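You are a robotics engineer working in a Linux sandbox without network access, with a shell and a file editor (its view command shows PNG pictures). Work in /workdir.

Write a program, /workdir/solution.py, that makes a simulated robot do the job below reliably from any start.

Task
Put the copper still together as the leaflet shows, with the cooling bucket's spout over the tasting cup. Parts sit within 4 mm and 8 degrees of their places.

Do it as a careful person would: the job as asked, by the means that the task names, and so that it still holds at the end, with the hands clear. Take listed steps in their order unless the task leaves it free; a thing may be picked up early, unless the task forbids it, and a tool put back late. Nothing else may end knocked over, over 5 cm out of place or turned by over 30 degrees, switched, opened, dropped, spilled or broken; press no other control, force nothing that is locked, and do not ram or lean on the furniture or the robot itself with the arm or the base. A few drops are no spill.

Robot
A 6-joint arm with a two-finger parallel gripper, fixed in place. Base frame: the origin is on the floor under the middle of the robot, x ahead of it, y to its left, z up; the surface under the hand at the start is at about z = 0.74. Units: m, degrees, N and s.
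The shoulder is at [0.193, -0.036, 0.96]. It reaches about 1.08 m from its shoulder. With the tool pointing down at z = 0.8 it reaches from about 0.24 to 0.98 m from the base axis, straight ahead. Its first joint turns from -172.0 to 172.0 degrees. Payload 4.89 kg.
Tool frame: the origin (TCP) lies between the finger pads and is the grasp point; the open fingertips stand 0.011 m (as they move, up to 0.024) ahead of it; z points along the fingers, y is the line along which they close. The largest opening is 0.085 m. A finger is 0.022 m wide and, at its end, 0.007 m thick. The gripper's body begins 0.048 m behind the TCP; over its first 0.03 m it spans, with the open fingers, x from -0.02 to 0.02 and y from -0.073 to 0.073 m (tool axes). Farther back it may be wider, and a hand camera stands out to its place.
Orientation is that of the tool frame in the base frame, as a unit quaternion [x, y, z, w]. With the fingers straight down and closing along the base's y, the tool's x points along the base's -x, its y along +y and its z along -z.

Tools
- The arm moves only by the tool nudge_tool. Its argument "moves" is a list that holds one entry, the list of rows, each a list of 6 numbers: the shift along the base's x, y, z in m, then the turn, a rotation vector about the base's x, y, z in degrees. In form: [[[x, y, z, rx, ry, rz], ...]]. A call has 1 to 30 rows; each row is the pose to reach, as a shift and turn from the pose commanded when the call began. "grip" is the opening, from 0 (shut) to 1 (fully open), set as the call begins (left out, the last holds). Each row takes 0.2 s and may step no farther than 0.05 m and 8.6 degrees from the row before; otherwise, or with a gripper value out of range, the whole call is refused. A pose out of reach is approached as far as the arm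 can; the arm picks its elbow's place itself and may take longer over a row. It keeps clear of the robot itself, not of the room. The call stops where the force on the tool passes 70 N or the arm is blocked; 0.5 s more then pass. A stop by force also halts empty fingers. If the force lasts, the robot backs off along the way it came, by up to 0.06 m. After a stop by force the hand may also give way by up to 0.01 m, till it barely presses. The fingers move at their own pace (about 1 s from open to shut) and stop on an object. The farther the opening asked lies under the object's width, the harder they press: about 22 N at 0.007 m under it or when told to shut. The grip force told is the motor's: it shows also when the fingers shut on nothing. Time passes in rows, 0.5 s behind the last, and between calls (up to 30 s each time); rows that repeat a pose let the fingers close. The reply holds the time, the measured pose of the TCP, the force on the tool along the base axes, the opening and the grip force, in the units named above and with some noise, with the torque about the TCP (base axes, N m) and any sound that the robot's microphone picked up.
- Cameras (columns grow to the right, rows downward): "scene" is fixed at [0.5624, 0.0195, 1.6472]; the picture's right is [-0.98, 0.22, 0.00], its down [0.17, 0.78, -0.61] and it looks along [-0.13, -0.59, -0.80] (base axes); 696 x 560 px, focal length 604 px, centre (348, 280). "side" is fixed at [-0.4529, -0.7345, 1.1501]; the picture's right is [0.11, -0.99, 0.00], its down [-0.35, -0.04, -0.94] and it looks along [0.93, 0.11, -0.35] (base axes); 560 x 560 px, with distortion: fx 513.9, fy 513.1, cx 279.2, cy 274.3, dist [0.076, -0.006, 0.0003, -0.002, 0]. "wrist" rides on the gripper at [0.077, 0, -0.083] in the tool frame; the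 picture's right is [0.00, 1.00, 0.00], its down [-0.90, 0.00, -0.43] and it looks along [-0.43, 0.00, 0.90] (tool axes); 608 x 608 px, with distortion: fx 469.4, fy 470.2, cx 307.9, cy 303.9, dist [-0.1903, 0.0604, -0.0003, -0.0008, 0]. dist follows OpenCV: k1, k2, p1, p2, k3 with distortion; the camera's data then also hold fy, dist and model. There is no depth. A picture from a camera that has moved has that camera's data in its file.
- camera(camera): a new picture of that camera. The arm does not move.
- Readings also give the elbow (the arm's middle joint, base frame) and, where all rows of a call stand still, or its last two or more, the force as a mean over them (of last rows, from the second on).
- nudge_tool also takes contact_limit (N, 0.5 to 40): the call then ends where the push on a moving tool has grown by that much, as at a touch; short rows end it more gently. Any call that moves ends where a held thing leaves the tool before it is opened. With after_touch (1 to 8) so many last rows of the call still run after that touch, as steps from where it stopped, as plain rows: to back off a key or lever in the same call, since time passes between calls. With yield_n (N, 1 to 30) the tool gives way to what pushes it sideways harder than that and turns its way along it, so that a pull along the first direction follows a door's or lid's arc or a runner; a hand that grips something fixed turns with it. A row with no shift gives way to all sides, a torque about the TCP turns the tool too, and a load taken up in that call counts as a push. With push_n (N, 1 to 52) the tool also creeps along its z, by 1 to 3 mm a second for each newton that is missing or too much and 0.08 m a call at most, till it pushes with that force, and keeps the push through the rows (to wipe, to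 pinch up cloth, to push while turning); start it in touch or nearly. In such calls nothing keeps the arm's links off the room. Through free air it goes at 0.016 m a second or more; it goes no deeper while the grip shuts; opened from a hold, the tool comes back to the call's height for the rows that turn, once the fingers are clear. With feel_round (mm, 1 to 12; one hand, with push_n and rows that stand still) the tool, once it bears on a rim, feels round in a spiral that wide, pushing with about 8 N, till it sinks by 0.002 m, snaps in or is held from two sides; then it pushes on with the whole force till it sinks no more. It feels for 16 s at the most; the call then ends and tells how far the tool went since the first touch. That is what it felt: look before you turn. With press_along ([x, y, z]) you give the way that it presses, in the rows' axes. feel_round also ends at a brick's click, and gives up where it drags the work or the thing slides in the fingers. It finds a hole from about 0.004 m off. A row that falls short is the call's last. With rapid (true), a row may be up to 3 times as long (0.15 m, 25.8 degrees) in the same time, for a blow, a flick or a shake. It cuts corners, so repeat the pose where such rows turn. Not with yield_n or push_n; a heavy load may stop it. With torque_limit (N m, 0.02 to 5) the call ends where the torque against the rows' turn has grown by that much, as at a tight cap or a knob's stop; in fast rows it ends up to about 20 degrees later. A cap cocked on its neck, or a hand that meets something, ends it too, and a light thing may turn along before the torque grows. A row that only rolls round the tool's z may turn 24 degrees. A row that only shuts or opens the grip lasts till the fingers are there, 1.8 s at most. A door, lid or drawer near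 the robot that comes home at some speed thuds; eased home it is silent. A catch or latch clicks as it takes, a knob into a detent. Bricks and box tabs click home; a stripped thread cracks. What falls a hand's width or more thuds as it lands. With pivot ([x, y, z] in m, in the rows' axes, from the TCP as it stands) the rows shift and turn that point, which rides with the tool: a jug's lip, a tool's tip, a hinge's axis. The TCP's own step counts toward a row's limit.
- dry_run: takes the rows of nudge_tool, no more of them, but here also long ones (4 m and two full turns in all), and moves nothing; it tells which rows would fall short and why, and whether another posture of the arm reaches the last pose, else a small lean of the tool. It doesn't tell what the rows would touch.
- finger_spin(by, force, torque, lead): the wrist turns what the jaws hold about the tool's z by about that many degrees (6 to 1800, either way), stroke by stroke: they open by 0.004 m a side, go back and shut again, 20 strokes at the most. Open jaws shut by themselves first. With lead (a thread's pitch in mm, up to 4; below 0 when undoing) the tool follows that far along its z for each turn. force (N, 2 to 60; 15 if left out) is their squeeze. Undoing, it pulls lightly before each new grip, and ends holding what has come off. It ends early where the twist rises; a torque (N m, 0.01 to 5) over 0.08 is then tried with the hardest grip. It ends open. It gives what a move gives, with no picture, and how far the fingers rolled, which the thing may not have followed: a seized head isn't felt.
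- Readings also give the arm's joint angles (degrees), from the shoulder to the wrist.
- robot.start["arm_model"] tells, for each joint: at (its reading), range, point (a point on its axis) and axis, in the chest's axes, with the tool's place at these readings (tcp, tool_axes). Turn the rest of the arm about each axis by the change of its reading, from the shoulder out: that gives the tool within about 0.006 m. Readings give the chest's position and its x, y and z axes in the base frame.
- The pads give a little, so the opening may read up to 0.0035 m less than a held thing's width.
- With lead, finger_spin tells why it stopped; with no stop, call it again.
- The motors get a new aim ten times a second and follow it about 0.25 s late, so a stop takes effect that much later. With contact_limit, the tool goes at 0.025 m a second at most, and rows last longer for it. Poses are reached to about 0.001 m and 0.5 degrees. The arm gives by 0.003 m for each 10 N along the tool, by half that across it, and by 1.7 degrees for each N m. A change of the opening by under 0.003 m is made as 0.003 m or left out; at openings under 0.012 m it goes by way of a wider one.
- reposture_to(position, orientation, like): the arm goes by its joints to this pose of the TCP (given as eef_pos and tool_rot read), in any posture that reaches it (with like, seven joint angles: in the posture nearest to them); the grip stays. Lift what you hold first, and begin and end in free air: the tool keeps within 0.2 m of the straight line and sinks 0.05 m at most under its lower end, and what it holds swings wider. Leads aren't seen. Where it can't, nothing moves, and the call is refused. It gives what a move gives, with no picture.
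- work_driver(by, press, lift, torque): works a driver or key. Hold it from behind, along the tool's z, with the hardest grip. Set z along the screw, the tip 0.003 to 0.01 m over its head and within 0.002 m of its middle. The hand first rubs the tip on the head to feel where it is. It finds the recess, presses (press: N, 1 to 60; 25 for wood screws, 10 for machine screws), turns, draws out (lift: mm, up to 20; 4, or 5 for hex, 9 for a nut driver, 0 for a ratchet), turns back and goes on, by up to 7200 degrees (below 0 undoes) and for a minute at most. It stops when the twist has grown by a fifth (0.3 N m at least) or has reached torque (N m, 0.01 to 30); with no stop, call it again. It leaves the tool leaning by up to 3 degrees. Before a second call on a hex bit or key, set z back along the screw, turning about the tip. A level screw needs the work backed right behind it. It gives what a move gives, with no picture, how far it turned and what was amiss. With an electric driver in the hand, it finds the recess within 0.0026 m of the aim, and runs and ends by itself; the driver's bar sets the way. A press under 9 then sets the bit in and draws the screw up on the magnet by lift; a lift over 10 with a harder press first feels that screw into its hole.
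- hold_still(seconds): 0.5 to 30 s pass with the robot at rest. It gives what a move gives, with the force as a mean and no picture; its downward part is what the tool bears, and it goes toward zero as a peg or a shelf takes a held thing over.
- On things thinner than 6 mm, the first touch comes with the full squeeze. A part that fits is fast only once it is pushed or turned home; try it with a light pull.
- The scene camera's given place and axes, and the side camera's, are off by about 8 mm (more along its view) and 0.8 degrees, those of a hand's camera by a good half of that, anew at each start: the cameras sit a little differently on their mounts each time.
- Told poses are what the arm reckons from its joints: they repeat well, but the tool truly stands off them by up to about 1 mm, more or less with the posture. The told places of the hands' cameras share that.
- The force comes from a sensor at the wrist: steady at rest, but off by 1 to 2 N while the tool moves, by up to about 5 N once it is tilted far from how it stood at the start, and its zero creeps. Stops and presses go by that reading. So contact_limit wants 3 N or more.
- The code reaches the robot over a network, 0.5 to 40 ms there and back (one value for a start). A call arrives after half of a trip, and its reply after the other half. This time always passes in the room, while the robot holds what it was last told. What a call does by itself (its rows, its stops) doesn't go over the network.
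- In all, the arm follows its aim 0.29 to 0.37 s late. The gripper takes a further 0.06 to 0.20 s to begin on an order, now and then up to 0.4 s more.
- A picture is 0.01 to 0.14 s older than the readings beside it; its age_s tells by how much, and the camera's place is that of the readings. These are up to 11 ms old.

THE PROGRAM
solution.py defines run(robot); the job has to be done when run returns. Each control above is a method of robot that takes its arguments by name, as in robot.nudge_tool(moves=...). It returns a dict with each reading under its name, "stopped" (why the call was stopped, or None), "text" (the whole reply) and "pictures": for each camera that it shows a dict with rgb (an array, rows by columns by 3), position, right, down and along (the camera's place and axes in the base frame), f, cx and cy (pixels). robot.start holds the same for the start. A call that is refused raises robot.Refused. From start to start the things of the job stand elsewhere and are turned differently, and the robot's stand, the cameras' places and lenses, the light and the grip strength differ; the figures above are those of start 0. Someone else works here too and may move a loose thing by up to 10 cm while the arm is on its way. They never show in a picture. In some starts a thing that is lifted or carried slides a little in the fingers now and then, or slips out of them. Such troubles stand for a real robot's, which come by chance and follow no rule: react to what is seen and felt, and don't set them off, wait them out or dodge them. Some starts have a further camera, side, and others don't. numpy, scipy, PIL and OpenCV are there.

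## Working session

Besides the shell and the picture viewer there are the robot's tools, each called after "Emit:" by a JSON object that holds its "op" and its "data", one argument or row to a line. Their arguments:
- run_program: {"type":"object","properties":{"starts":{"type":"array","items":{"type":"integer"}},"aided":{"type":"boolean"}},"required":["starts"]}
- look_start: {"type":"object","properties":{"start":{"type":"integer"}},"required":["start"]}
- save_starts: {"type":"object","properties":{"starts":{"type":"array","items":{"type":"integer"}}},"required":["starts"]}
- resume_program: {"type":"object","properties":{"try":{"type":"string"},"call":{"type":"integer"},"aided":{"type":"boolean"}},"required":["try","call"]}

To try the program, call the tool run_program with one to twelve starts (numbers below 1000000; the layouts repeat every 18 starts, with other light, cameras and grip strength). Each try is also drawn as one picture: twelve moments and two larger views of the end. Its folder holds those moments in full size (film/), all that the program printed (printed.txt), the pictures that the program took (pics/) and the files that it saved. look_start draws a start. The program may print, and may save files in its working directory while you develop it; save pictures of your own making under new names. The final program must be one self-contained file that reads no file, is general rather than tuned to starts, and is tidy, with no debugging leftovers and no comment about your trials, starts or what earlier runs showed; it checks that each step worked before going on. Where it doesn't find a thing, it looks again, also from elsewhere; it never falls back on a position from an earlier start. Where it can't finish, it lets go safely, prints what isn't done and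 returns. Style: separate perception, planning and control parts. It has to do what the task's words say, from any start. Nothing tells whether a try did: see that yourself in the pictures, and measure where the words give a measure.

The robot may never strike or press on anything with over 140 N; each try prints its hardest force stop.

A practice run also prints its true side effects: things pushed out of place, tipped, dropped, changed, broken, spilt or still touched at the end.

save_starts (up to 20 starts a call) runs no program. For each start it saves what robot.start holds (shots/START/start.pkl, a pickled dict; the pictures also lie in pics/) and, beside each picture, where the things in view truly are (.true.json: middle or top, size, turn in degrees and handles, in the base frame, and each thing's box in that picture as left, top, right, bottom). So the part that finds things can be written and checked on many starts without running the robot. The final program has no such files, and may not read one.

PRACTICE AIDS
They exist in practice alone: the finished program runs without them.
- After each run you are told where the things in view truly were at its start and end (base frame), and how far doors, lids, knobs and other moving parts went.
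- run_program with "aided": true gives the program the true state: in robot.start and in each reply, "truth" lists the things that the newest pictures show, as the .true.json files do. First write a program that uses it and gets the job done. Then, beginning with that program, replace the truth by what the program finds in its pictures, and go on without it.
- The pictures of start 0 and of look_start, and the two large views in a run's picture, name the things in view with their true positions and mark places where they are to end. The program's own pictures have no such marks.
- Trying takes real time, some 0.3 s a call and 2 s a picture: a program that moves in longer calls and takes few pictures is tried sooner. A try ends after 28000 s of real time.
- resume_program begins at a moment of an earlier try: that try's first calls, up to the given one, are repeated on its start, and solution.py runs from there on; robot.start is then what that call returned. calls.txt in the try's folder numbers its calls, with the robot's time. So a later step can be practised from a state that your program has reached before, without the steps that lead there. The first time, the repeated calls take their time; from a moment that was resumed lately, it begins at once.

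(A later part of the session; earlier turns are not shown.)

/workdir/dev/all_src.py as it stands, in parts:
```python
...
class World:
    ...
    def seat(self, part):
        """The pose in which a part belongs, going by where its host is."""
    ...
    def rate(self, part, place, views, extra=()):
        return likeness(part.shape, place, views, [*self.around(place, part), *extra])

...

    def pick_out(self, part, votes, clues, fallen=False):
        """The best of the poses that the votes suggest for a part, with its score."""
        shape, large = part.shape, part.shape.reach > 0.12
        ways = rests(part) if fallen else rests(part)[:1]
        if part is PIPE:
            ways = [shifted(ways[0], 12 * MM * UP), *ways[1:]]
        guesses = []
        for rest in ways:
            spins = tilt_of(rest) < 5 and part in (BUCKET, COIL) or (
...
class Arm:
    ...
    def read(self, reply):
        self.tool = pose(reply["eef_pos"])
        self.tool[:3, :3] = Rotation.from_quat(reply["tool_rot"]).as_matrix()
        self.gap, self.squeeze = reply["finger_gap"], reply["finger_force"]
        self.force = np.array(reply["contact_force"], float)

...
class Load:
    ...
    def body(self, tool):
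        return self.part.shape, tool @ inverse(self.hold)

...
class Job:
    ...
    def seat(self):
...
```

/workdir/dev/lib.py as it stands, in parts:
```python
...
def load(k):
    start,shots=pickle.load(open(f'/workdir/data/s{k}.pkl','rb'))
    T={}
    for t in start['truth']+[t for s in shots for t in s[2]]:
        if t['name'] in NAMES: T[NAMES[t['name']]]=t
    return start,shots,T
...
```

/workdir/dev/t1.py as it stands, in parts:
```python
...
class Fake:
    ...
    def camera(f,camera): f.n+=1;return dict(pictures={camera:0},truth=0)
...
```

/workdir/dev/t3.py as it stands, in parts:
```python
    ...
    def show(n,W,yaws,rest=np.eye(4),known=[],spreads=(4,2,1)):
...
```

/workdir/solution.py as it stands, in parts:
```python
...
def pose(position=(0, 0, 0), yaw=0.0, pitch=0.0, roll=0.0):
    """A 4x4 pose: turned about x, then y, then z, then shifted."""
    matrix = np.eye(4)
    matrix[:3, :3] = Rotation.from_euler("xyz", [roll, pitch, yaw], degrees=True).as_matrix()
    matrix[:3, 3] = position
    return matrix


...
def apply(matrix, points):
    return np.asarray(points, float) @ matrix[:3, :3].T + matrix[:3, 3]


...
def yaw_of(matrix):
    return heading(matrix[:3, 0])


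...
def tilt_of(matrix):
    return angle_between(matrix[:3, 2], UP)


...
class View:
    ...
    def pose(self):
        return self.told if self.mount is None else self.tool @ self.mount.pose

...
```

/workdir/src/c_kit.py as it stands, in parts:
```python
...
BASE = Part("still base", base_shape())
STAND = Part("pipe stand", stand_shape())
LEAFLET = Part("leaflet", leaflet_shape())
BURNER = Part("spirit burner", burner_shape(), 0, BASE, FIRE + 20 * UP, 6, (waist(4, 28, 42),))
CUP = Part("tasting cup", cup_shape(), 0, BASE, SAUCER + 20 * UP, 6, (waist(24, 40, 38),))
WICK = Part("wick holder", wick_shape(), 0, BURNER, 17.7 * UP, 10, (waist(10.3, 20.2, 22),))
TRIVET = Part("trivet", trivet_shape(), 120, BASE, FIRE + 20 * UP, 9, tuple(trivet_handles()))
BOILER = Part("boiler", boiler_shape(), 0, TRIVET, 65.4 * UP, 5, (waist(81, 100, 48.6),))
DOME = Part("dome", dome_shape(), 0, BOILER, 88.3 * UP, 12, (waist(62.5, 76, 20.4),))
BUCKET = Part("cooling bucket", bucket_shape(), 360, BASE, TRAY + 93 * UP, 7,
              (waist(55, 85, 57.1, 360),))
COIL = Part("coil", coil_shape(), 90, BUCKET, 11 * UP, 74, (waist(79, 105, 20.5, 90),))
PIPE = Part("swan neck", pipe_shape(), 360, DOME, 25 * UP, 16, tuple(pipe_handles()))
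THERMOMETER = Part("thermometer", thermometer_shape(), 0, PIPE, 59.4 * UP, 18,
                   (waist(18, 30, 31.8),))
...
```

```bash
cd /workdir && cat src/h_arm.py src/i_job.py dev/lib.py dev/t5.py dev/t4.py
```

```text
# ======================================================================================
# Control
# ======================================================================================

class Mishap(Exception):
    """A step didn't go as planned and has to be begun again."""


class Stuck(Exception):
    """The job can't go on."""


class Arm:
    """The robot's motions and readings."""

    STRIDE = 0.034

    def __init__(self, robot):
        self.robot, self.camera, self.kinematics = robot, Camera(), Kinematics(robot.start)
        self.read(robot.start)

    def read(self, reply):
        self.tool = pose(reply["eef_pos"])
        self.tool[:3, :3] = Rotation.from_quat(reply["tool_rot"]).as_matrix()
        self.gap, self.squeeze = reply["finger_gap"], reply["finger_force"]
        self.force = np.array(reply["contact_force"], float)

    def look(self):
        view = View(self.robot.camera(camera="wrist")["pictures"]["wrist"], self.camera, self.gap)
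        self.tool = view.tool
        return view

    def run(self, tools, **options):
        """Go through tool poses. Returns why the robot stopped, if it did."""
        for batch in np.array_split(np.array(tools), 1 + (len(tools) - 1) // 30):
            rows = [[*(tool[:3, 3] - self.tool[:3, 3]),
                     *np.degrees(rotation_between(self.tool, tool))] for tool in batch]
            reply = self.robot.nudge_tool(moves=[np.round(rows, 5).tolist()], **options)
            self.read(reply)
            if reply["stopped"]:
                return reply["stopped"]
        return None

    def glide(self, way, effort, stride=STRIDE):
        """Follow a way, a function from 0..1 to tool poses, starting and stopping gently."""
        pieces = 1 + int(effort / stride / 17)
        steps = np.linspace(0, 1, 3 + int(1.5 * effort / stride / pieces))[1:]
        shares = [*(steps ** 2 * (3 - 2 * steps)), 1.0]
        for piece in range(pieces):
            stopped = self.run([way((piece + share) / pieces) for share in shares])
            if stopped:
                raise Mishap(stopped)

    def travel(self, route):
        for begin, end in zip(route, route[1:]):
            effort = self.kinematics.effort(begin, end)
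            if effort > 0.5 * MM:
                self.glide(lambda share: self.kinematics.tool(begin + share * (end - begin)), effort)

    def line(self, goal, stride=0.02):
        start = self.tool
        effort = max(np.linalg.norm(goal[:3, 3] - start[:3, 3]),
                     0.3 * np.linalg.norm(rotation_between(start, goal)))
        self.glide(lambda share: blend(start, goal, share), effort, stride)

    def feel(self, goal, stride, limit):
        """Go slowly in a straight line, stopping at a touch. Returns whether it stopped."""
        count = 1 + int(np.linalg.norm(goal[:3, 3] - self.tool[:3, 3]) / stride)
        tools = [blend(self.tool, goal, share) for share in np.linspace(0, 1, count + 1)[1:]]
        return self.run(tools + [goal], contact_limit=limit) is not None

    def grip(self, gap):
        self.run([self.tool] * 3, grip=float(np.clip(gap / OPEN, 0, 1)))


@dataclass
class Load:
    """A part in the hand: the tool's pose in the part's frame and the width that is pinched."""

    part: Part
    hold: np.ndarray
    width: float

    def body(self, tool):
        return self.part.shape, tool @ inverse(self.hold)

    def points(self):
        return apply(inverse(self.hold), self.part.shape.cloud[::7])


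class Job:
    """The assembly, step by step."""

    ATTEMPTS = 8

    def __init__(self, robot):
        self.arm, self.world, self.load = Arm(robot), World(), None
        self.world.table.add(View(robot.start["pictures"]["wrist"], self.arm.camera, self.arm.gap))

    # ---- Getting about ----

    def space(self, *without):
        return Space(self.arm.kinematics, self.world.bodies(*without))

    def travel(self, goal):
        route = self.space().route(self.arm.tool, goal, self.arm.gap,
                                   self.load and self.load.points())
        if route is None:
            raise Mishap("no free way")
        self.arm.travel(route)

    def open_wide(self):
        if self.arm.gap < OPEN - 5 * MM and self.space().room(self.arm.tool, OPEN) > 0.01:
            self.arm.grip(OPEN)

    # ---- Looking ----

    def survey(self, rings=(0.36, 0.58, 0.80), pitch=0):
        """Pictures from above of the whole table, whose outline grows with them."""
        kinematics, table, views = self.arm.kinematics, self.world.table, []
        stations = list(survey_stations(kinematics, rings, pitch))
        while True:
            here = kinematics.posture(self.arm.tool)
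            wanted = [index for index, tool in enumerate(stations) if not views
                      or depth_inside(table.outline, apply(tool, (-0.08, 0, 0.3))) > -0.08]
            if not wanted:
                return views
            self.travel(stations.pop(min(wanted, key=lambda index: kinematics.effort(
                here, kinematics.posture(stations[index])))))
            self.open_wide()
            views.append(self.arm.look())
            table.add(views[-1])

    def look_round(self, part, place, distance, count, known=()):
        """Pictures of a place from other sides than those of the known views."""
        targets, views = apply(place, spread_sample(part.shape.skin, 60)[:, :3]), []
        for tool in self.space().viewpoints(targets, distance, count, self.world.bodies(part),
                                            [view.eye for view in known]):
            self.travel(tool)
            self.open_wide()
            views.append(self.arm.look())
        return views

    def take_stock(self):
        """Find all the things on the table, and the hand camera's true mount."""
        world, camera = self.world, self.arm.camera
        views = self.survey()
        if world.search([BASE], views, least=0.25):
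            views = self.survey((0.3, 0.47, 0.69), 15) + views
            if world.search([BASE], views, least=0.25):
                raise Stuck("the base is not to be seen")
        world.poses[BASE], = calibrate(camera, world.bodies(), views, (12, 8, 5, 3, 2, 1.5, 1))
        world.search([LEAFLET, STAND], views, least=0.3)
        world.search(LARGEST_FIRST, views)
        near = self.look_round(BASE, world.poses[BASE], 0.33, 5)
        if not world.follow(BASE, near):
            self.find(BASE, near)
            views = []
        world.poses[BASE], = calibrate(camera, [(BASE.shape, world.poses[BASE])], views + near,
                                       (3, 2, 1.5, 1, 1))
        self.review(near)

    def find(self, part, views, last=None):
        """Look for a part that isn't where it was: in the views, around that place, everywhere."""
        world, views = self.world, list(views)
        last = world.poses.get(part) if last is None else last
        if last is not None:
            area = square(apply(last, part.shape.middle), 0.2)
            for more in (2, 3):
                world.poses[part] = last
                views += self.look_round(part, last, 0.4, more, views)
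                if not (world.search([part], views, area) and
                        world.search([part], views, area, fallen=True)):
                    return
        for rings, pitch in (((0.36, 0.58, 0.80), 0), ((0.3, 0.47, 0.69), 15)):
            views = self.survey(rings, pitch)
            if not (world.search([part], views) and world.search([part], views, fallen=True)):
                return
        raise Stuck(f"the {part.name} is not to be seen")

    def review(self, views):
        """Check the loose things that the views show. Returns whether one had been moved."""
        world, moved = self.world, False
        for part in [part for part in world.poses if part not in world.seated]:
            score = world.rate(part, world.poses[part], views)
            if score is not None and score < 0.15 and not world.follow(part, views):
                before = world.poses[BASE]
                self.find(part, views)
                world.carry_along(before)
                moved = True
        return moved

    # ---- Taking a part ----

    def plan(self, part):
        """How to take a part for its seat: the hold and its width."""
        world = self.world
        plan = self.space(part).plan_move(part, world.poses[part],
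                                          world.seat(part) @ copies(part.period))
        if plan is None:
            raise Stuck(f"there is no way to take the {part.name}")
        return plan[:2]

    def take(self, part):
        world, arm = self.world, self.arm
        if part not in world.poses:
            self.find(part, [])
        hold, width = self.plan(part)
        self.travel(backed(world.poses[part] @ hold, APPROACH[-1]))
        self.open_wide()
        views = [arm.look()]
        if self.review(views):
            raise Mishap("something has been moved")
        for distance in (APPROACH[2], 0.0):
            before = world.poses[part]
            if not world.follow(part, views):
                self.back_off()
                self.find(part, views[-1:])
                raise Mishap(f"the {part.name} wasn't there")
            if np.linalg.norm(world.poses[part][:3, 3] - before[:3, 3]) > 6 * MM:
                raise Mishap(f"the {part.name} has been moved")
            if distance:
                arm.grip(width + PLAY)
                arm.line(backed(world.poses[part] @ hold, distance))
                views.append(arm.look())
        tool = world.poses[part] @ hold
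        arm.line(backed(tool, APPROACH[2] - 5 * MM))
        if arm.feel(tool, 4 * MM, 5) and np.linalg.norm(arm.tool[:3, 3] - tool[:3, 3]) > 2 * MM:
            raise Mishap(f"the fingers met something at the {part.name}")
        arm.grip(width - 9 * MM)
        self.load = Load(part, inverse(world.poses[part]) @ arm.tool, width)
        self.check_grip()
        del world.poses[part]
        if not arm.feel(shifted(arm.tool, 0.01 * UP), 3 * MM, 25):
            arm.line(shifted(arm.tool, 0.03 * UP))
        self.measure_load(arm.look())

    def check_grip(self):
        load, arm = self.load, self.arm
        if arm.squeeze < 6 or not max(load.width - 6 * MM, MM) < arm.gap < load.width + 5 * MM:
            raise Mishap(f"the {load.part.name} is not in the fingers")

    def measure_load(self, view):
        """See how the part sits in the fingers."""
        self.check_grip()
        load, axes = self.load, view.tool[:3, :3]
        shape, place = load.body(view.tool)
        others = self.world.around(place)
        freedom = np.array([0.02, 0.004, 0.02, 0.1, 0.3, 0.1])
        options = [fit(shape, place, [view], freedom, others, (8, 5, 3, 2, 1.5, 1), axes)]
        scores = [likeness(shape, options[0], [view], others) or 0.0]
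        if scores[0] < 0.55:
            slid = align(shape, place, [Evidence(view, others)],
                         np.array([0.015, 0, 0.015, 0, 0.8, 0]), load.hold[:3, 3], axes)
            options.append(fit(shape, slid, [view], freedom, others, (8, 5, 3, 2, 1.5, 1), axes))
            scores.append(likeness(shape, options[1], [view], others) or 0.0)
        if max(scores) > 0.2:
            load.hold = inverse(options[np.argmax(scores)]) @ view.tool

    # ---- Seating a part ----

    def aim(self):
        """The tool pose that seats the load with the least turn of the hand."""
        load, world = self.load, self.world
        goals = world.seat(load.part) @ copies(load.part.period)
        tools = goals @ load.hold
        turns = [np.linalg.norm(rotation_between(self.arm.tool, tool)) for tool in tools]
        return tools, np.array(turns)

    def seat(self):
        world, arm, load = self.world, self.arm, self.load
        part = load.part
        tools, turns = self.aim()
        _, index = self.space().best_tool(tools, load.width, part.depth * MM + 0.03,
                                          extra=0.1 * turns)
        if index is None:
            raise Stuck(f"the {part.name} can't be seated as it is held")
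        self.travel(shifted(tools[index], (part.depth * MM + 0.03) * UP))
        for height in (8 * MM, 4 * MM):
            view = arm.look()
            self.measure_load(view)
            held = [load.body(view.tool)]
            world.follow_base([view], held)
            for host in {PIPE: (DOME, COIL)}.get(part, (part.host,)):
                if host is not BASE:
                    world.follow(host, [view], held)
            tools, turns = self.aim()
            tool = tools[turns.argmin()]
            arm.line(shifted(tool, (part.depth * MM + height) * UP))
        if not arm.feel(shifted(tool, 2.5 * MM * UP), 1.5 * MM, 4):
            arm.feel(shifted(tool, -2 * MM * UP), 0.6 * MM, 3)
        self.release()

    def release(self):
        arm, load = self.arm, self.load
        self.world.poses[load.part] = load.body(arm.tool)[1]
        self.load = None
        arm.grip(load.width + PLAY)
        self.back_off()

    def back_off(self):
        self.arm.line(backed(self.arm.tool, 0.1))

    def confirm(self, part):
        """Look at a part from two sides and tell whether it is in its seat."""
        world = self.world
        self.open_wide()
        views = [self.arm.look()]
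        views += self.look_round(part, world.poses[part], 0.24, 1, views)
        world.follow_base(views)
        place = world.refine(part, world.seat(part) @ pose(
            yaw=yaw_of(world.poses[part]) - yaw_of(world.seat(part))), views, ANY_WAY)
        if (world.rate(part, place, views) or 0.0) > world.SURE:
            world.poses[part] = place
        else:
            self.find(part, views)
        return world.sits(part)

    def recover(self):
        """Get the hand free and learn where the part that it held has gone."""
        load, arm = self.load, self.arm
        if load is None:
            return
        self.load = None
        self.world.poses[load.part] = last = load.body(arm.tool)[1]
        arm.grip(load.width + PLAY)
        self.back_off()
        self.find(load.part, [], shifted(last, (TABLE - last[2, 3]) * UP))

    def fit_in(self, part):
        for _ in range(self.ATTEMPTS):
            try:
                self.take(part)
                self.seat()
                if self.confirm(part):
                    self.world.seated.append(part)
                    return
            except Mishap as mishap:
                print(f"{part.name}: {mishap}")
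                self.recover()
        raise Stuck(f"the {part.name} didn't go into its seat")

    def run(self):
        self.take_stock()
        for part in STEPS:
            self.fit_in(part)


def run(robot):
    job = Job(robot)
    try:
        job.run()
    except (Stuck, Mishap) as reason:
        left = ", ".join(part.name for part in STEPS if part not in job.world.seated)
        print(f"Not finished: {reason}. Not in place: {left}.")
import os;os.environ['OMP_NUM_THREADS']=os.environ['OPENBLAS_NUM_THREADS']='1'
import glob,pickle,json,sys,time
_src=''.join(open(f).read() for f in sorted(glob.glob('/workdir/src/*.py')))
exec(compile(_src,'/workdir/dev/all_src.py','exec'));open('/workdir/dev/all_src.py','w').write(_src)
def overlay(view,bodies,centre=None,half=None,out=500,draw=True,others=(),flip=True):
    if centre is None:
        px=view.project(apply(bodies[0][1],bodies[0][0].cloud));lo,hi=px.min(0),px.max(0);centre=(lo+hi)/2
        half=half or min(320,(hi-lo).max()/2*1.12+4)
    s=out/(2*half);M=np.array([[s,0,out/2-s*centre[0]],[0,s,out/2-s*centre[1]]])
    if flip: M=np.array([[-s,0,out/2+s*centre[0]],[0,-s,out/2+s*centre[1]]])
    im=cv2.warpAffine((255*(view.rgb[:,:,::-1]/255.)**0.75).astype(np.uint8),M,(out,out),flags=cv2.INTER_CUBIC)
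    for sh,pl in bodies if draw else []:
        c=Contour(view,sh,pl,[b for b in [*bodies,*others] if b[0] is not sh])
        if len(c):
            for p in c.lines(pl)[1]@M[:,:2].T+M[:,2]: cv2.circle(im,tuple((p*16).round().astype(int)),12,(0,255,0),-1,cv2.LINE_AA,4)
    return im
def grid(ims,n,path):
    ims=list(ims)
    while len(ims)%n: ims.append(np.zeros_like(ims[0]))
    cv2.imwrite(path,np.vstack([np.hstack(ims[i:i+n]) for i in range(0,len(ims),n)]))
def ortho(view,place,lo,hi,z=None,scale=4,step=10):
    """plane z (mm) of the part frame, or the xz plane when z is None"""
    a=np.arange(lo[0],hi[0],1/scale);b=np.arange(hi[1],lo[1],-1/scale);A,B=np.meshgrid(a,b)
    P=np.stack([A,B,A*0+z],-1) if z is not None else np.stack([A,A*0,B],-1)
    im=cv2.remap((255*(view.rgb[:,:,::-1]/255.)**0.7).astype(np.uint8),view.project(apply(place,P*MM)).astype(np.float32),None,cv2.INTER_CUBIC);o=im.copy()
    for x in range(int(np.ceil(lo[0]/step))*step,int(hi[0]),step):
        u=int(round((x-lo[0])*scale));cv2.line(o,(u,0),(u,len(b)),(255,255,0),1);cv2.putText(im,str(x),(u+1,10),0,0.35,(255,255,255));cv2.putText(o,str(x),(u+1,10),0,0.35,(255,255,255))
    for y in range(int(np.ceil(lo[1]/step))*step,int(hi[1]),step):
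        v=int(round((hi[1]-y)*scale));cv2.line(o,(0,v),(len(a),v),(255,255,0),1);cv2.putText(im,str(y),(0,v-2),0,0.35,(255,255,255));cv2.putText(o,str(y),(0,v-2),0,0.35,(255,255,255))
    return cv2.addWeighted(im,0.75,o,0.25,0)
def truth_pose(t):
    off={'cooling bucket':(0,0.016,0),'iron trivet':(0,0,0),'swan neck pipe':(0,0,0)}.get(t['name'],(0,0,0))
    return pose((*t['centre'][:2],t['foot_top_z'][0]),t['yaw'])@pose(off)
NAMES={'still base':'base','spirit burner':'burner','wick holder':'wick','tasting cup':'cup','iron trivet':'trivet','copper boiler':'boiler','copper dome':'dome','cooling bucket':'bucket','copper coil':'coil','swan neck pipe':'pipe','thermometer':'thermometer','pipe stand':'stand','leaflet':'leaflet'}
def truth_pose(t):
    n=NAMES[t['name']]
    off={'bucket':(0,0.016,0),'trivet':(0,-0.0034,0),'pipe':(-0.072,0,0),'stand':(-0.1176,0,0),'leaflet':(0,-0.095,0)}.get(n,(0,0,0))
    return pose((*t['centre'][:2],t['foot_top_z'][0]),t['yaw'])@pose(off)
def load(k):
    start,shots=pickle.load(open(f'/workdir/data/s{k}.pkl','rb'))
    T={}
    for t in start['truth']+[t for s in shots for t in s[2]]:
        if t['name'] in NAMES: T[NAMES[t['name']]]=t
    return start,shots,T
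PARTS=dict(base=BASE,stand=STAND,leaflet=LEAFLET,burner=BURNER,cup=CUP,wick=WICK,trivet=TRIVET,boiler=BOILER,dome=DOME,bucket=BUCKET,coil=COIL,pipe=PIPE,thermometer=THERMOMETER)
SHORT={v:k for k,v in PARTS.items()}
exec(open('/workdir/dev/lib.py').read())
for k in map(int,sys.argv[1:]):
    start,shots,T=load(k);mt,Q=pickle.load(open(f'/workdir/data/fit{k}.pkl','rb'))
    K=Kinematics(start);w=World();w.poses={PARTS[n]:p for n,p in Q.items()};o=f'{k} ';t0=time.time()
    cur=pose(start['eef_pos']);cur[:3,:3]=Rotation.from_quat(start['tool_rot']).as_matrix()
    for p in STEPS:
        t=time.time();S=Space(K,w.bodies(p));pl=S.plan_move(p,w.poses[p],w.seat(p)@copies(p.period))
        if pl is None: o+=f'{SHORT[p][:4]} NONE ';w.poses[p]=w.seat(p);continue
        hold,wd,goal=pl;a,b=w.poses[p]@hold,goal@hold
        r1=Space(K,w.bodies()).route(cur,backed(a,0.13),0.085)
        L=Load(p,hold,wd);r2=S.route(shifted(a,0.04*UP),shifted(b,(p.depth*MM+0.03)*UP),wd,L.points())
        o+=f"{SHORT[p][:4]} {180-tilt_of(a):.0f}/{min(S.room(a,wd+PLAY),S.room(a,wd))/MM:.0f}/{min(S.room(b,wd+PLAY),S.room(b,wd))/MM:.0f}{'' if r1 else ' R1!'}{'' if r2 else ' R2!'} "
        w.poses[p]=goal;cur=backed(b,0.1)
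    print(o,f'{time.time()-t0:.0f}s',flush=True)
exec(open('/workdir/dev/lib.py').read())
if sys.argv[1]=='18':
  for p in STEPS: print(p.name,round(p.shape.reach,3),[round(tilt_of(r)) for r in rests(p)])
for k in map(int,sys.argv[1:]):
    t0=time.time()
    start,shots,T=load(k);cam=Camera();V=[View(s[1],cam,0.085) for s in shots if s[0]=='survey']
    mt,Q=pickle.load(open(f'/workdir/data/fit{k}.pkl','rb'))
    w=World();w.table=find_table(V)
    w.search([BASE],V,least=0.2)
    w.poses[BASE],=calibrate(cam,w.bodies(),V,(12,8,5,3,2,1.5,1,1))
    o=f"{k} mount {np.round((cam.mount-mt)[:3,3]/MM,1)} {np.degrees(np.linalg.norm(rotation_between(cam.mount,mt))):.2f} "
    miss=w.search([LEAFLET,STAND],V)+w.search(LARGEST_FIRST,V)
    for p,pl in w.poses.items():
        n=SHORT[p]
        if n in Q:
            d=np.linalg.norm((pl-Q[n])[:3,3])/MM;y=wrap(yaw_of(pl)-yaw_of(Q[n]),p.period) if p.period else 0
            o+=f"{n[:3]} {w.rate(p,pl,V):.2f}"+(f"(d{d:.0f} y{y:.0f} t{tilt_of(pl):.0f})" if d>2 or abs(y)>2 or tilt_of(pl)>0.1 else '')+' '
    print(o,[p.name for p in miss],f"{time.time()-t0:.0f}s",flush=True)
```

View /workdir/start0/pics/000_scene.png

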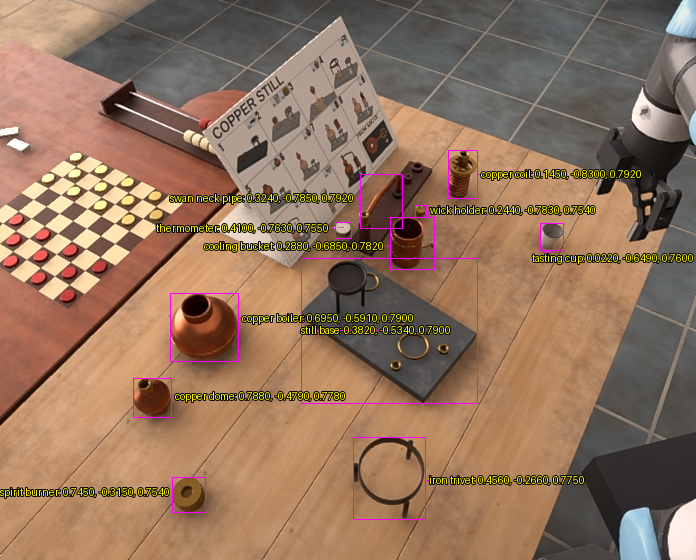

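```bash
cd /workdir && cat > dev/debug.py <<'EOF'


# ---- DEV ONLY ----
import pickle, time, traceback, json
_LOG = open('log.txt', 'w'); _N = [0]; _TRUTH = {}; _T = [0.0]; _PICS = []; _T0 = time.process_time()
_NAMES = {'still base': BASE, 'spirit burner': BURNER, 'wick holder': WICK, 'tasting cup': CUP, 'iron trivet': TRIVET,
          'copper boiler': BOILER, 'copper dome': DOME, 'cooling bucket': BUCKET, 'copper coil': COIL,
          'swan neck pipe': PIPE, 'thermometer': THERMOMETER, 'pipe stand': STAND, 'leaflet': LEAFLET}
def _log(*a):
    print(f'[{_N[0]} t{_T[0]:.0f} c{time.process_time()-_T0:.0f}]', *a, file=_LOG, flush=True)
def _p(m):
    return f'({m[0,3]*1000:.1f},{m[1,3]*1000:.1f},{m[2,3]*1000:.1f} y{yaw_of(m):.1f} t{tilt_of(m):.1f})'
def _bbox(part, place):
    c = apply(place, part.shape.cloud)
    return c
def _cmp(part, place):
    t = _TRUTH.get(part)
    if t is None: return ''
    c = apply(place, part.shape.cloud); loc = apply(pose(yaw=-t['yaw']), c)
    mid = apply(pose(yaw=t['yaw']), (loc.min(0) + loc.max(0)) / 2)
    if not part.period: mid = (c.min(0) + c.max(0)) / 2
    return f" err{np.round((mid - t['centre']) * 1000, 1).tolist()} truth(y{t['yaw']} t{t.get('tilt')} z{t.get('foot_top_z')})"
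class _Robot:
    def __init__(self, robot):
        self._r = robot; self.start = robot.start; self.Refused = robot.Refused
        self._truth(robot.start)
    def _truth(self, r):
        for t in r.get('truth') or []:
            if t['name'] in _NAMES: _TRUTH[_NAMES[t['name']]] = t
    def __getattr__(self, name):
        f = getattr(self._r, name)
        def call(**k):
            _N[0] += 1
            r = f(**k); self._truth(r)
            if name == 'camera':
                p = dict(r['pictures'][k['camera']]); rgb = p.pop('rgb')
                _PICS.append((_N[0], p, _JOB[0].arm.gap if _JOB else 0, r.get('truth')))
                _log('   cam', len(_PICS) - 1)
            else:
                _T[0] = r['time']
                o = {a: b for a, b in k.items() if a != 'moves'}
                m = k.get('moves', [[[0] * 6]])[0]
                _log('   ', name[:5], len(m), np.round(np.array(m[-1]) * [1e3, 1e3, 1e3, 1, 1, 1], 1).tolist(), o, '->', r['eef_pos'], 'F', r['contact_force'], 'M', r['moment'], 'g', r['finger_gap'], r['finger_force'], r['stopped'] or '',
                     *[l for l in r['text'].split('\n') if any(w in l.lower() for w in ('sound', 'short', 'thud', 'click', 'microph'))])
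            return r
        return call
_JOB = []; _STATES = []
def _wrap(cls, name, show=None):
    f = getattr(cls, name)
    def g(self, *a, **k):
        d = ' '.join(x.name if isinstance(x, Part) else str([y.name for y in x]) if isinstance(x, (list, tuple)) and x and isinstance(x[0], Part) else '' for x in a)
        if cls is Job: _log(name, d)
        try:
            r = f(self, *a, **k)
        except Exception as e:
            _log(name, 'raised', repr(e)); raise
        if show: _log(name, d, '=>', show(self, r, *a, **k))
        if _JOB:
            j = _JOB[0]
            _STATES.append((_N[0], len(_PICS), name, {p.name: m.copy() for p, m in j.world.poses.items()}, j.load and (j.load.part.name, j.load.hold.copy()), j.arm.camera.mount.copy()))
        return r
    setattr(cls, name, g)
def _show_parts(w, parts):
    return '; '.join(f'{p.name[:8]} {_p(w.poses[p])}{_cmp(p, w.poses[p])}' if p in w.poses else f'{p.name} MISSING' for p in parts)
_SHOW = {
 'take_stock': lambda s, r: _p(s.arm.camera.mount) + '\n  ' + _show_parts(s.world, list(s.world.poses)).replace('; ', '\n  '),
 'measure_load': lambda s, r, v, *a, **k: f'{r} hold {_p(s.load.hold)} part {_p(s.load.body(v.tool)[1])}{_cmp(s.load.part, s.load.body(v.tool)[1])}',
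 'confirm': lambda s, r, p, *a: f'{r} {_show_parts(s.world, [p])} seat {_p(s.world.seat(p))}',
 'find': lambda s, r, p, *a: _show_parts(s.world, [p]),
}
for _n, _f in list(vars(Job).items()):
    if callable(_f) and _n not in ('__init__', 'space', 'open_wide', 'travel', 'check_grip', 'aim', 'run') and not isinstance(_f, (staticmethod, type)):
        _wrap(Job, _n, _SHOW.get(_n))
_wrap(World, 'follow', lambda s, r, p, v, extra=(), *a, **k: f'{r} {s.rate(p, s.poses[p], v, extra)} {_show_parts(s, [p])}')
_wrap(World, 'pick_out', lambda s, r, p, *a, **k: f'{r[0]:.2f} ' + (_p(r[1]) if r[1] is not None else ''))
_init = Job.__init__
def _init2(self, robot):
    _init(self, robot); _JOB.append(self)
Job.__init__ = _init2
_run = run
def run(robot):
    try:
        _run(_Robot(robot))
    except Exception:
        traceback.print_exc(); _log(traceback.format_exc())
    finally:
        _log('END')
        pickle.dump((_PICS, _STATES, {k: v for k, v in robot.start.items() if k != 'pictures'}), open('dbg.pkl', 'wb'))
EOF
cat > dev/mk.sh <<'EOF'
#!/bin/sh
# mk.sh [clean]
cd /workdir
if [ "$1" = clean ]; then cat src/*.py > solution.py; else cat src/*.py dev/debug.py > solution.py; fi
python3 -c "import ast;ast.parse(open('solution.py').read())" && wc -l solution.py
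EOF
chmod +x dev/mk.sh; dev/mk.sh; ls runs | tail -3; ls runs/$(ls runs | tail -1) runs/$(ls runs | tail -1)/pics | head -30
```

```text
1864 solution.py
007_start33
007_start34
007_start35
runs/007_start35:
calls.txt
film
film.png
printed.txt
solution.pyls: cannot access 'runs/007_start35/pics': No such file or directory
```

Emit:
{"op": "run_program", "data": {
  "starts": [0],
  "aided": true
}}

```text
start 0: the program ran to its end; ended at 504 s after 191 calls; force stops 0; side effects: none; picture: runs/008_start0/film.png
truly, at the start (base frame, m): still base middle [0.382, -0.534, 0.79], turned -53.0 degrees; spirit burner middle [0.745, -0.315, 0.754], turned 110.0 degrees; wick holder middle [0.244, -0.783, 0.754], turned 125.0 degrees; tasting cup middle [0.022, -0.649, 0.76], turned 105.0 degrees; iron trivet middle [0.456, -0.266, 0.775], turned -110.0 degrees; copper boiler middle [0.695, -0.591, 0.79], turned -160.0 degrees; copper dome middle [0.788, -0.479, 0.778], turned 105.0 degrees; cooling bucket middle [0.288, -0.685, 0.782], turned -81.0 degrees; copper coil middle [0.145, -0.83, 0.792], turned -53.0 degrees; swan neck pipe middle [0.324, -0.785, 0.792], turned -133.0 degrees; thermometer middle [0.41, -0.763, 0.755], turned 153.0 degrees
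truly, at the end (base frame, m): still base middle [0.382, -0.534, 0.79], turned -53.0 degrees; spirit burner middle [0.352, -0.482, 0.778], turned 112.0 degrees; wick holder middle [0.244, -0.783, 0.754], turned 125.0 degrees; tasting cup middle [0.022, -0.649, 0.76], turned 105.0 degrees; iron trivet middle [0.456, -0.266, 0.775], turned -110.0 degrees; copper boiler middle [0.695, -0.591, 0.79], turned -160.0 degrees; copper dome middle [0.788, -0.479, 0.778], turned 105.0 degrees; cooling bucket middle [0.288, -0.685, 0.782], turned -81.0 degrees; copper coil middle [0.145, -0.83, 0.792], turned -53.0 degrees; swan neck pipe middle [0.324, -0.785, 0.792], turned -133.0 degrees; thermometer middle [0.41, -0.763, 0.755], turned 153.0 degrees
Not finished: there is no way to take the spirit burner. Not in place: spirit burner, tasting cup, wick holder, trivet, boiler, dome, cooling bucket, coil, swan neck, thermometer.
```

```bash
cd /workdir && ls runs/008_start0 runs/008_start0/pics | head -20; grep -v "^\S* \S* \S*     nudge.*{} ->" runs/008_start0/log.txt | cut -c1-260 | head -150
```

```text
runs/008_start0:
calls.txt
dbg.pkl
film
film.png
log.txt
pics
printed.txt
solution.py

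runs/008_start0/pics:
000_scene.json
000_scene.png
000_side.json
000_side.png
000_wrist.json
000_wrist.png
002_wrist.json
002_wrist.png
005_wrist.json
[0 t0 c1] take_stock 
[0 t0 c1] survey 
[2 t5 c1]    cam 0
[4 t8 c1]    cam 1
[6 t11 c1]    cam 2
[8 t15 c1]    cam 3
[10 t18 c1]    cam 4
[12 t21 c1]    cam 5
[14 t22 c1]    cam 6
[16 t25 c1]    cam 7
[19 t33 c1]    cam 8
[21 t36 c1]    cam 9
[23 t39 c2]    cam 10
[25 t43 c2]    cam 11
[27 t46 c2]    cam 12
[29 t50 c2]    cam 13
[31 t54 c2]    cam 14
[33 t57 c2]    cam 15
[33 t57 c11] pick_out still base    => 0.77 (379.3,-533.1,740.0 y-52.8 t0.0)
[33 t57 c19] pick_out leaflet    => 0.83 (375.6,-856.1,740.0 y-135.5 t0.0)
[33 t57 c23] pick_out pipe stand    => 0.69 (373.6,-730.9,740.0 y-133.1 t0.0)
[33 t57 c32] pick_out boiler    => 0.86 (694.4,-588.7,740.0 y0.0 t0.0)
[33 t57 c33] pick_out cooling bucket    => 0.90 (304.1,-681.2,740.0 y-81.1 t0.0)
[33 t57 c33] pick_out swan neck    => 0.88 (373.9,-731.0,752.0 y-133.2 t0.0)
[33 t57 c36] pick_out trivet    => 0.72 (451.6,-263.4,740.0 y9.8 t0.0)
[33 t57 c37] pick_out coil    => 0.83 (145.9,-828.1,740.0 y56.7 t0.0)
[33 t57 c39] pick_out dome    => 0.91 (787.9,-477.2,740.0 y0.0 t0.0)
[33 t57 c40] pick_out spirit burner    => 0.95 (744.5,-312.9,740.0 y0.0 t0.0)
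[33 t57 c43] pick_out tasting cup    => 0.63 (22.1,-648.0,740.0 y0.0 t0.0)
[33 t57 c45] pick_out thermometer    => 0.71 (409.8,-761.4,740.0 y0.0 t0.0)
[33 t57 c45] pick_out wick holder    => 0.86 (244.0,-782.1,740.0 y0.0 t0.0)
[33 t57 c45] look_round still base   
[36 t95 c45]    cam 16
[39 t104 c46]    cam 17
[41 t109 c46]    cam 18
[43 t114 c46]    cam 19
[45 t119 c46]    cam 20
[45 t119 c47] follow still base  => True 0.7919072943798284 still ba (383.3,-533.8,740.0 y-52.5 t0.0) err[1.5, 0.4, -0.0] truth(y-53.0 t0 z[0.74, 0.84])
[45 t119 c49] review 
[45 t119 c50] take_stock  => (78.5,-0.1,-78.0 y89.7 t26.1)
  still ba (382.3,-534.2,740.0 y-52.5 t0.0) err[0.5, -0.0, -0.0] truth(y-53.0 t0 z[0.74, 0.84])
  leaflet (375.6,-856.1,740.0 y-135.5 t0.0) err[1.4, 0.9, -0.2] truth(y-136.0 t0 z[0.74, 1.005])
  pipe sta (373.6,-730.9,740.0 y-133.1 t0.0) err[0.3, 1.1, 0.5] truth(y-133.0 t0 z[0.74, 0.799])
  boiler (694.4,-588.7,740.0 y0.0 t0.0) err[-0.6, 2.3, 0.1] truth(y-160.0 t0 z[0.74, 0.84])
  cooling  (304.1,-681.2,740.0 y-81.1 t0.0) err[0.4, 1.3, 0.5] truth(y-81.0 t0 z[0.74, 0.825])
  swan nec (373.9,-731.0,752.0 y-133.2 t0.0) err[1.5, 2.0, 0.0] truth(y-133.0 t0 z[0.752, 0.833])
  trivet (451.6,-263.4,740.0 y9.8 t0.0) err[-0.9, 1.4, -0.0] truth(y-110.0 t0 z[0.74, 0.81])
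  coil (145.9,-828.1,740.0 y56.7 t0.0) err[0.9, 1.9, 0.6] truth(y-53.0 t0 z[0.74, 0.845])
  dome (787.9,-477.2,740.0 y0.0 t0.0) err[-0.1, 1.8, 0.0] truth(y105.0 t0 z[0.74, 0.816])
  spirit b (744.5,-312.9,740.0 y0.0 t0.0) err[-0.5, 2.1, 0.0] truth(y110.0 t0 z[0.74, 0.768])
  tasting  (22.1,-648.0,740.0 y0.0 t0.0) err[0.1, 1.0, 0.2] truth(y105.0 t0 z[0.74, 0.78])
  thermome (409.8,-761.4,740.0 y0.0 t0.0) err[-0.2, 1.6, 0.1] truth(y153.0 t0 z[0.74, 0.77])
  wick hol (244.0,-782.1,740.0 y0.0 t0.0) err[-0.0, 0.9, 0.5] truth(y125.0 t0 z[0.74, 0.769])
[45 t119 c50] fit_in spirit burner
[45 t119 c50] take spirit burner
[45 t119 c50] plan spirit burner
[48 t138 c53]    cam 21
[48 t138 c53] review 
[48 t138 c53] follow spirit burner  => True 0.963983559508135 spirit b (745.9,-313.6,740.0 y0.0 t0.0) err[0.9, 1.4, 0.0] truth(y110.0 t0 z[0.74, 0.768])
[49 t140 c53]     nudge 3 [0.0, 0.0, 0.0, 0.0, 0.0, 0.0] {'grip': 0.6823529411764706} -> [0.7447, -0.3134, 0.9046] F [-0.3, 0.2, 0.1] M [-0.03, -0.03, 0.02] g 0.0585 0.1 
[51 t143 c54]    cam 22
[51 t143 c54] follow spirit burner  => True 0.8972428944330851 spirit b (745.9,-313.7,740.0 y0.0 t0.0) err[0.9, 1.3, 0.0] truth(y110.0 t0 z[0.74, 0.768])
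[53 t147 c54]     nudge 11 [-0.7, 0.3, -39.9, 0.0, 0.0, 0.4] {'contact_limit': 5} -> [0.746, -0.3132, 0.7741] F [-0.3, 0.1, 0.9] M [0.0, -0.05, 0.04] g 0.0585 0.0 
[54 t149 c54]     nudge 3 [0.0, 0.0, 0.0, 0.0, 0.0, 0.0] {'grip': 0.38823529411764707} -> [0.7461, -0.3132, 0.7742] F [-0.2, 0.2, 0.9] M [-0.01, -0.04, 0.02] g 0.0428 19.1 
[55 t151 c54]     nudge 5 [0.0, 0.0, 10.0, 0.0, 0.0, 0.0] {'contact_limit': 25} -> [0.7458, -0.3129, 0.7837] F [0.1, 0.3, -1.0] M [-0.03, 0.0, 0.0] g 0.0428 19.7 
[57 t152 c54]    cam 23
[57 t152 c54] measure_load 
[57 t152 c54] measure_load  => None hold (0.0,-0.1,33.1 y150.1 t179.3) part (744.9,-312.5,780.9 y0.1 t0.8) err[0.1, 1.4, 0.9] truth(y110.0 t0 z[0.78, 0.808])
[57 t152 c54] seat 
[62 t164 c54]    cam 24
[62 t164 c54] measure_load 
[62 t164 c54] measure_load  => None hold (0.0,-0.0,33.1 y150.2 t179.3) part (351.4,-475.3,796.3 y-7.4 t0.4) err[0.4, 0.8, 1.3] truth(y103.0 t1 z[0.795, 0.824])
[62 t164 c54] follow still base   => True 0.8552526235102519 still ba (382.3,-533.9,740.0 y-52.6 t0.0) err[0.5, 0.3, -0.0] truth(y-53.0 t0 z[0.74, 0.84])
[64 t166 c54]    cam 25
[64 t166 c54] measure_load 
[64 t166 c55] measure_load  => None hold (7.8,-4.9,25.0 y149.9 t171.6) part (343.3,-467.3,783.2 y-6.7 t7.7) err[-7.4, 7.2, 10.1] truth(y103.0 t1 z[0.772, 0.801])
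[64 t166 c55] follow still base   => True 0.8368999635350785 still ba (382.2,-534.0,740.0 y-52.6 t0.0) err[0.4, 0.2, -0.0] truth(y-53.0 t0 z[0.74, 0.84])
[66 t169 c55]     nudge 9 [1.2, -0.7, -11.6, 0.1, -0.1, 0.1] {'contact_limit': 4} -> [0.3584, -0.4805, 0.799] F [0.1, 0.0, 0.4] M [-0.06, 0.01, 0.03] g 0.0428 19.2 stopped in row 3: the force on the tool changed by as much as was asked; the commanded pose now 
[66 t169 c55] release 
[67 t171 c55]     nudge 3 [0.0, 0.0, 0.0, 0.0, 0.0, 0.0] {'grip': 0.6823529411764706} -> [0.3583, -0.4805, 0.799] F [0.0, 0.1, 0.2] M [-0.02, 0.02, 0.03] g 0.0581 0.0 
[67 t171 c55] back_off 
[68 t174 c55] confirm spirit burner
[69 t176 c55]     nudge 3 [0.0, 0.0, 0.0, 0.0, 0.0, 0.0] {'grip': 1.0} -> [0.3497, -0.4695, 0.8979] F [0.6, 0.2, -0.3] M [-0.03, 0.08, 0.0] g 0.0853 0.0 
[70 t176 c55]    cam 26
[70 t176 c55] look_round spirit burner    
[73 t187 c55]    cam 27
[73 t187 c56] follow still base   => True 0.9099059017835364 still ba (382.6,-534.2,740.0 y-52.6 t0.0) err[0.9, 0.0, -0.0] truth(y-53.0 t0 z[0.74, 0.84])
[73 t187 c56] find spirit burner 
[73 t187 c56] look_round spirit burner    
[77 t205 c56]    cam 28
[80 t217 c56]    cam 29
[80 t217 c57] pick_out spirit burner    => 0.75 (361.5,-483.7,765.7 y5.7 t16.2)
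[80 t217 c57] find spirit burner  => spirit b (361.5,-483.7,765.7 y5.7 t16.2) err[0.5, 0.1, 0.3] truth(y102.0 t16 z[0.757, 0.8])
[80 t217 c57] confirm spirit burner => False spirit b (361.5,-483.7,765.7 y5.7 t16.2) err[0.5, 0.1, 0.3] truth(y102.0 t16 z[0.757, 0.8]) seat (352.7,-475.3,760.0 y-52.6 t0.0)
[80 t217 c57] take spirit burner
[80 t217 c57] plan spirit burner
[82 t234 c67]    cam 30
[82 t234 c67] review 
[82 t234 c67] follow spirit burner  => True 0.9358082872607327 spirit b (361.0,-484.0,765.7 y2.9 t16.2) err[0.1, -0.0, 0.3] truth(y102.0 t16 z[0.757, 0.8])
[83 t237 c67]     nudge 3 [0.0, 0.0, 0.0, 0.0, 0.0, 0.0] {'grip': 0.6823529411764706} -> [0.3479, -0.4689, 0.9293] F [0.0, 0.1, 0.2] M [0.0, 0.02, 0.02] g 0.0581 0.2 
[85 t239 c67]    cam 31
[85 t239 c68] follow spirit burner  => True 0.8682887559110173 spirit b (360.8,-484.2,765.7 y-1.2 t16.2) err[0.1, -0.1, 0.3] truth(y102.0 t16 z[0.757, 0.8])
[87 t244 c68]     nudge 12 [2.6, -3.1, -40.0, 0.2, 0.3, 0.3] {'contact_limit': 5} -> [0.3566, -0.4784, 0.8003] F [0.0, 0.0, 0.3] M [0.0, 0.02, 0.01] g 0.0581 0.0 
[88 t246 c68]     nudge 3 [0.0, 0.0, 0.0, 0.0, 0.0, 0.0] {'grip': 0.38823529411764707} -> [0.3565, -0.4783, 0.8003] F [0.0, 0.1, 0.4] M [0.02, 0.02, 0.02] g 0.0428 20.1 
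[89 t247 c68]     nudge 5 [0.0, 0.0, 10.0, 0.0, 0.0, 0.0] {'contact_limit': 25} -> [0.3564, -0.4783, 0.8106] F [-0.1, -0.2, -0.7] M [0.04, 0.0, 0.02] g 0.0428 19.7 
[91 t249 c68]    cam 32
[91 t249 c68] measure_load 
[91 t249 c68] measure_load  => None hold (2.8,-1.8,34.4 y137.8 t169.8) part (361.0,-482.6,806.3 y-4.0 t16.1) err[-0.1, 1.2, 0.9] truth(y102.0 t16 z[0.797, 0.84])
[91 t249 c68] seat 
[93 t252 c68]    cam 33
[93 t252 c68] measure_load 
[93 t252 c68] measure_load  => None hold (2.9,-1.9,34.2 y138.9 t169.7) part (352.4,-475.2,796.5 y-8.7 t0.3) err[0.4, 0.8, 1.5] truth(y100.0 t1 z[0.795, 0.823])
[93 t252 c68] follow still base   => True 0.9143730759119909 still ba (382.2,-533.7,740.0 y-52.6 t0.0) err[0.4, 0.5, -0.0] truth(y-53.0 t0 z[0.74, 0.84])
[95 t254 c68]    cam 34
[95 t254 c68] measure_load 
[95 t254 c68] measure_load  => None hold (5.9,-3.7,28.8 y139.6 t174.5) part (348.2,-469.8,780.0 y-8.3 t6.1) err[-3.1, 4.8, 8.0] truth(y101.0 t1 z[0.772, 0.8])
[95 t254 c69] follow still base   => True 0.8636222178492445 still ba (382.5,-533.7,740.0 y-52.6 t0.0) err[0.7, 0.5, -0.0] truth(y-53.0 t0 z[0.74, 0.84])
[97 t257 c69]     nudge 8 [0.4, -0.1, -9.5, 0.0, 0.3, -0.2] {'contact_limit': 4} -> [0.3576, -0.4794, 0.8008] F [-0.8, 0.0, 0.4] M [-0.01, -0.05, 0.02] g 0.0428 19.4 stopped in row 3: the force on the tool changed by as much as was asked; the commanded pose no
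[97 t257 c69] release 
[98 t258 c69]     nudge 3 [0.0, 0.0, 0.0, 0.0, 0.0, 0.0] {'grip': 0.6823529411764706} -> [0.3576, -0.4794, 0.8009] F [-0.4, 0.1, 0.2] M [-0.01, -0.04, 0.03] g 0.0581 0.1 
[98 t258 c69] back_off 
[99 t261 c69] confirm spirit burner
[100 t263 c69]     nudge 3 [0.0, 0.0, 0.0, 0.0, 0.0, 0.0] {'grip': 1.0} -> [0.3669, -0.4802, 0.9006] F [-0.2, 0.0, -0.3] M [0.03, -0.02, 0.02] g 0.0853 0.2 
[101 t263 c69]    cam 35
[101 t263 c69] look_round spirit burner    
[104 t273 c69]    cam 36
[104 t273 c69] follow still base   => True 0.9255338050015577 still ba (382.5,-534.1,740.0 y-52.5 t0.0) err[0.7, 0.1, -0.0] truth(y-53.0 t0 z[0.74, 0.84])
[104 t273 c69] confirm spirit burner => False spirit b (356.0,-481.2,764.2 y-10.4 t11.4) err[0.7, 0.3, 0.1] truth(y103.0 t11 z[0.759, 0.797]) seat (352.4,-475.2,760.0 y-52.5 t0.0)
[104 t273 c69] take spirit burner
[104 t273 c69] plan spirit burner
[107 t294 c79]    cam 37
[107 t294 c79] review 
[107 t294 c79] follow spirit burner  => True 0.8753763433091619 spirit b (357.3,-480.8,764.2 y2.2 t11.4) err[1.4, 0.4, 0.1] truth(y103.0 t11 z[0.759, 0.797])
[108 t296 c79]     nudge 3 [0.0, 0.0, 0.0, 0.0, 0.0, 0.0] {'grip': 0.6823529411764706} -> [0.3407, -0.4527, 0.9244] F [0.3, 0.0, -0.5] M [-0.01, 0.04, 0.02] g 0.0581 0.1 
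[110 t299 c79]    cam 38
[110 t299 c79] follow spirit burner  => True 0.8285711103397106 spirit b (356.3,-481.5,764.2 y-11.1 t11.4) err[1.0, 0.0, 0.1] truth(y103.0 t11 z[0.759, 0.797])
[112 t304 c79]     nudge 11 [3.6, -7.2, -39.0, 0.3, 0.0, -0.1] {'contact_limit': 5} -> [0.3535, -0.4752, 0.7971] F [0.1, 0.1, 0.3] M [0.0, 0.02, 0.04] g 0.0581 0.1 
[113 t306 c79]     nudge 3 [0.0, 0.0, 0.0, 0.0, 0.0, 0.0] {'grip': 0.38823529411764707} -> [0.3534, -0.4753, 0.7972] F [-0.6, -0.1, 0.5] M [0.0, 0.03, 0.03] g 0.0428 20.6 
[114 t307 c79]     nudge 5 [0.0, 0.0, 10.0, 0.0, 0.0, 0.0] {'contact_limit': 25} -> [0.3534, -0.4753, 0.8072] F [0.0, -0.2, -1.1] M [0.01, 0.02, 0.03] g 0.0428 20.1 
[116 t309 c79]    cam 39
[116 t309 c79] measure_load 
[116 t309 c79] measure_load  => None hold (0.3,0.0,33.1 y135.3 t178.8) part (356.2,-480.2,804.8 y-11.2 t10.6) err[-0.3, 1.1, 1.7] truth(y103.0 t11 z[0.798, 0.837])
[116 t309 c79] seat 
[118 t312 c79]    cam 40
[118 t312 c79] measure_load 
[118 t312 c79] measure_load  => None hold (0.3,0.0,33.1 y135.3 t178.8) part (352.5,-475.5,796.0 y-7.9 t0.4) err[0.5, 0.6, 1.0] truth(y107.0 t1 z[0.794, 0.823])
[118 t312 c80] follow still base   => True 0.8984411492145007 still ba (382.5,-533.8,740.0 y-52.6 t0.0) err[0.7, 0.4, -0.0] truth(y-53.0 t0 z[0.74, 0.84])
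[120 t313 c80]    cam 41
[120 t313 c80] measure_load 
[120 t313 c80] measure_load  => None hold (6.5,-6.5,25.0 y136.4 t171.9) part (345.8,-465.0,783.5 y-8.2 t7.4) err[-5.2, 9.4, 10.4] truth(y108.0 t1 z[0.772, 0.801])
```

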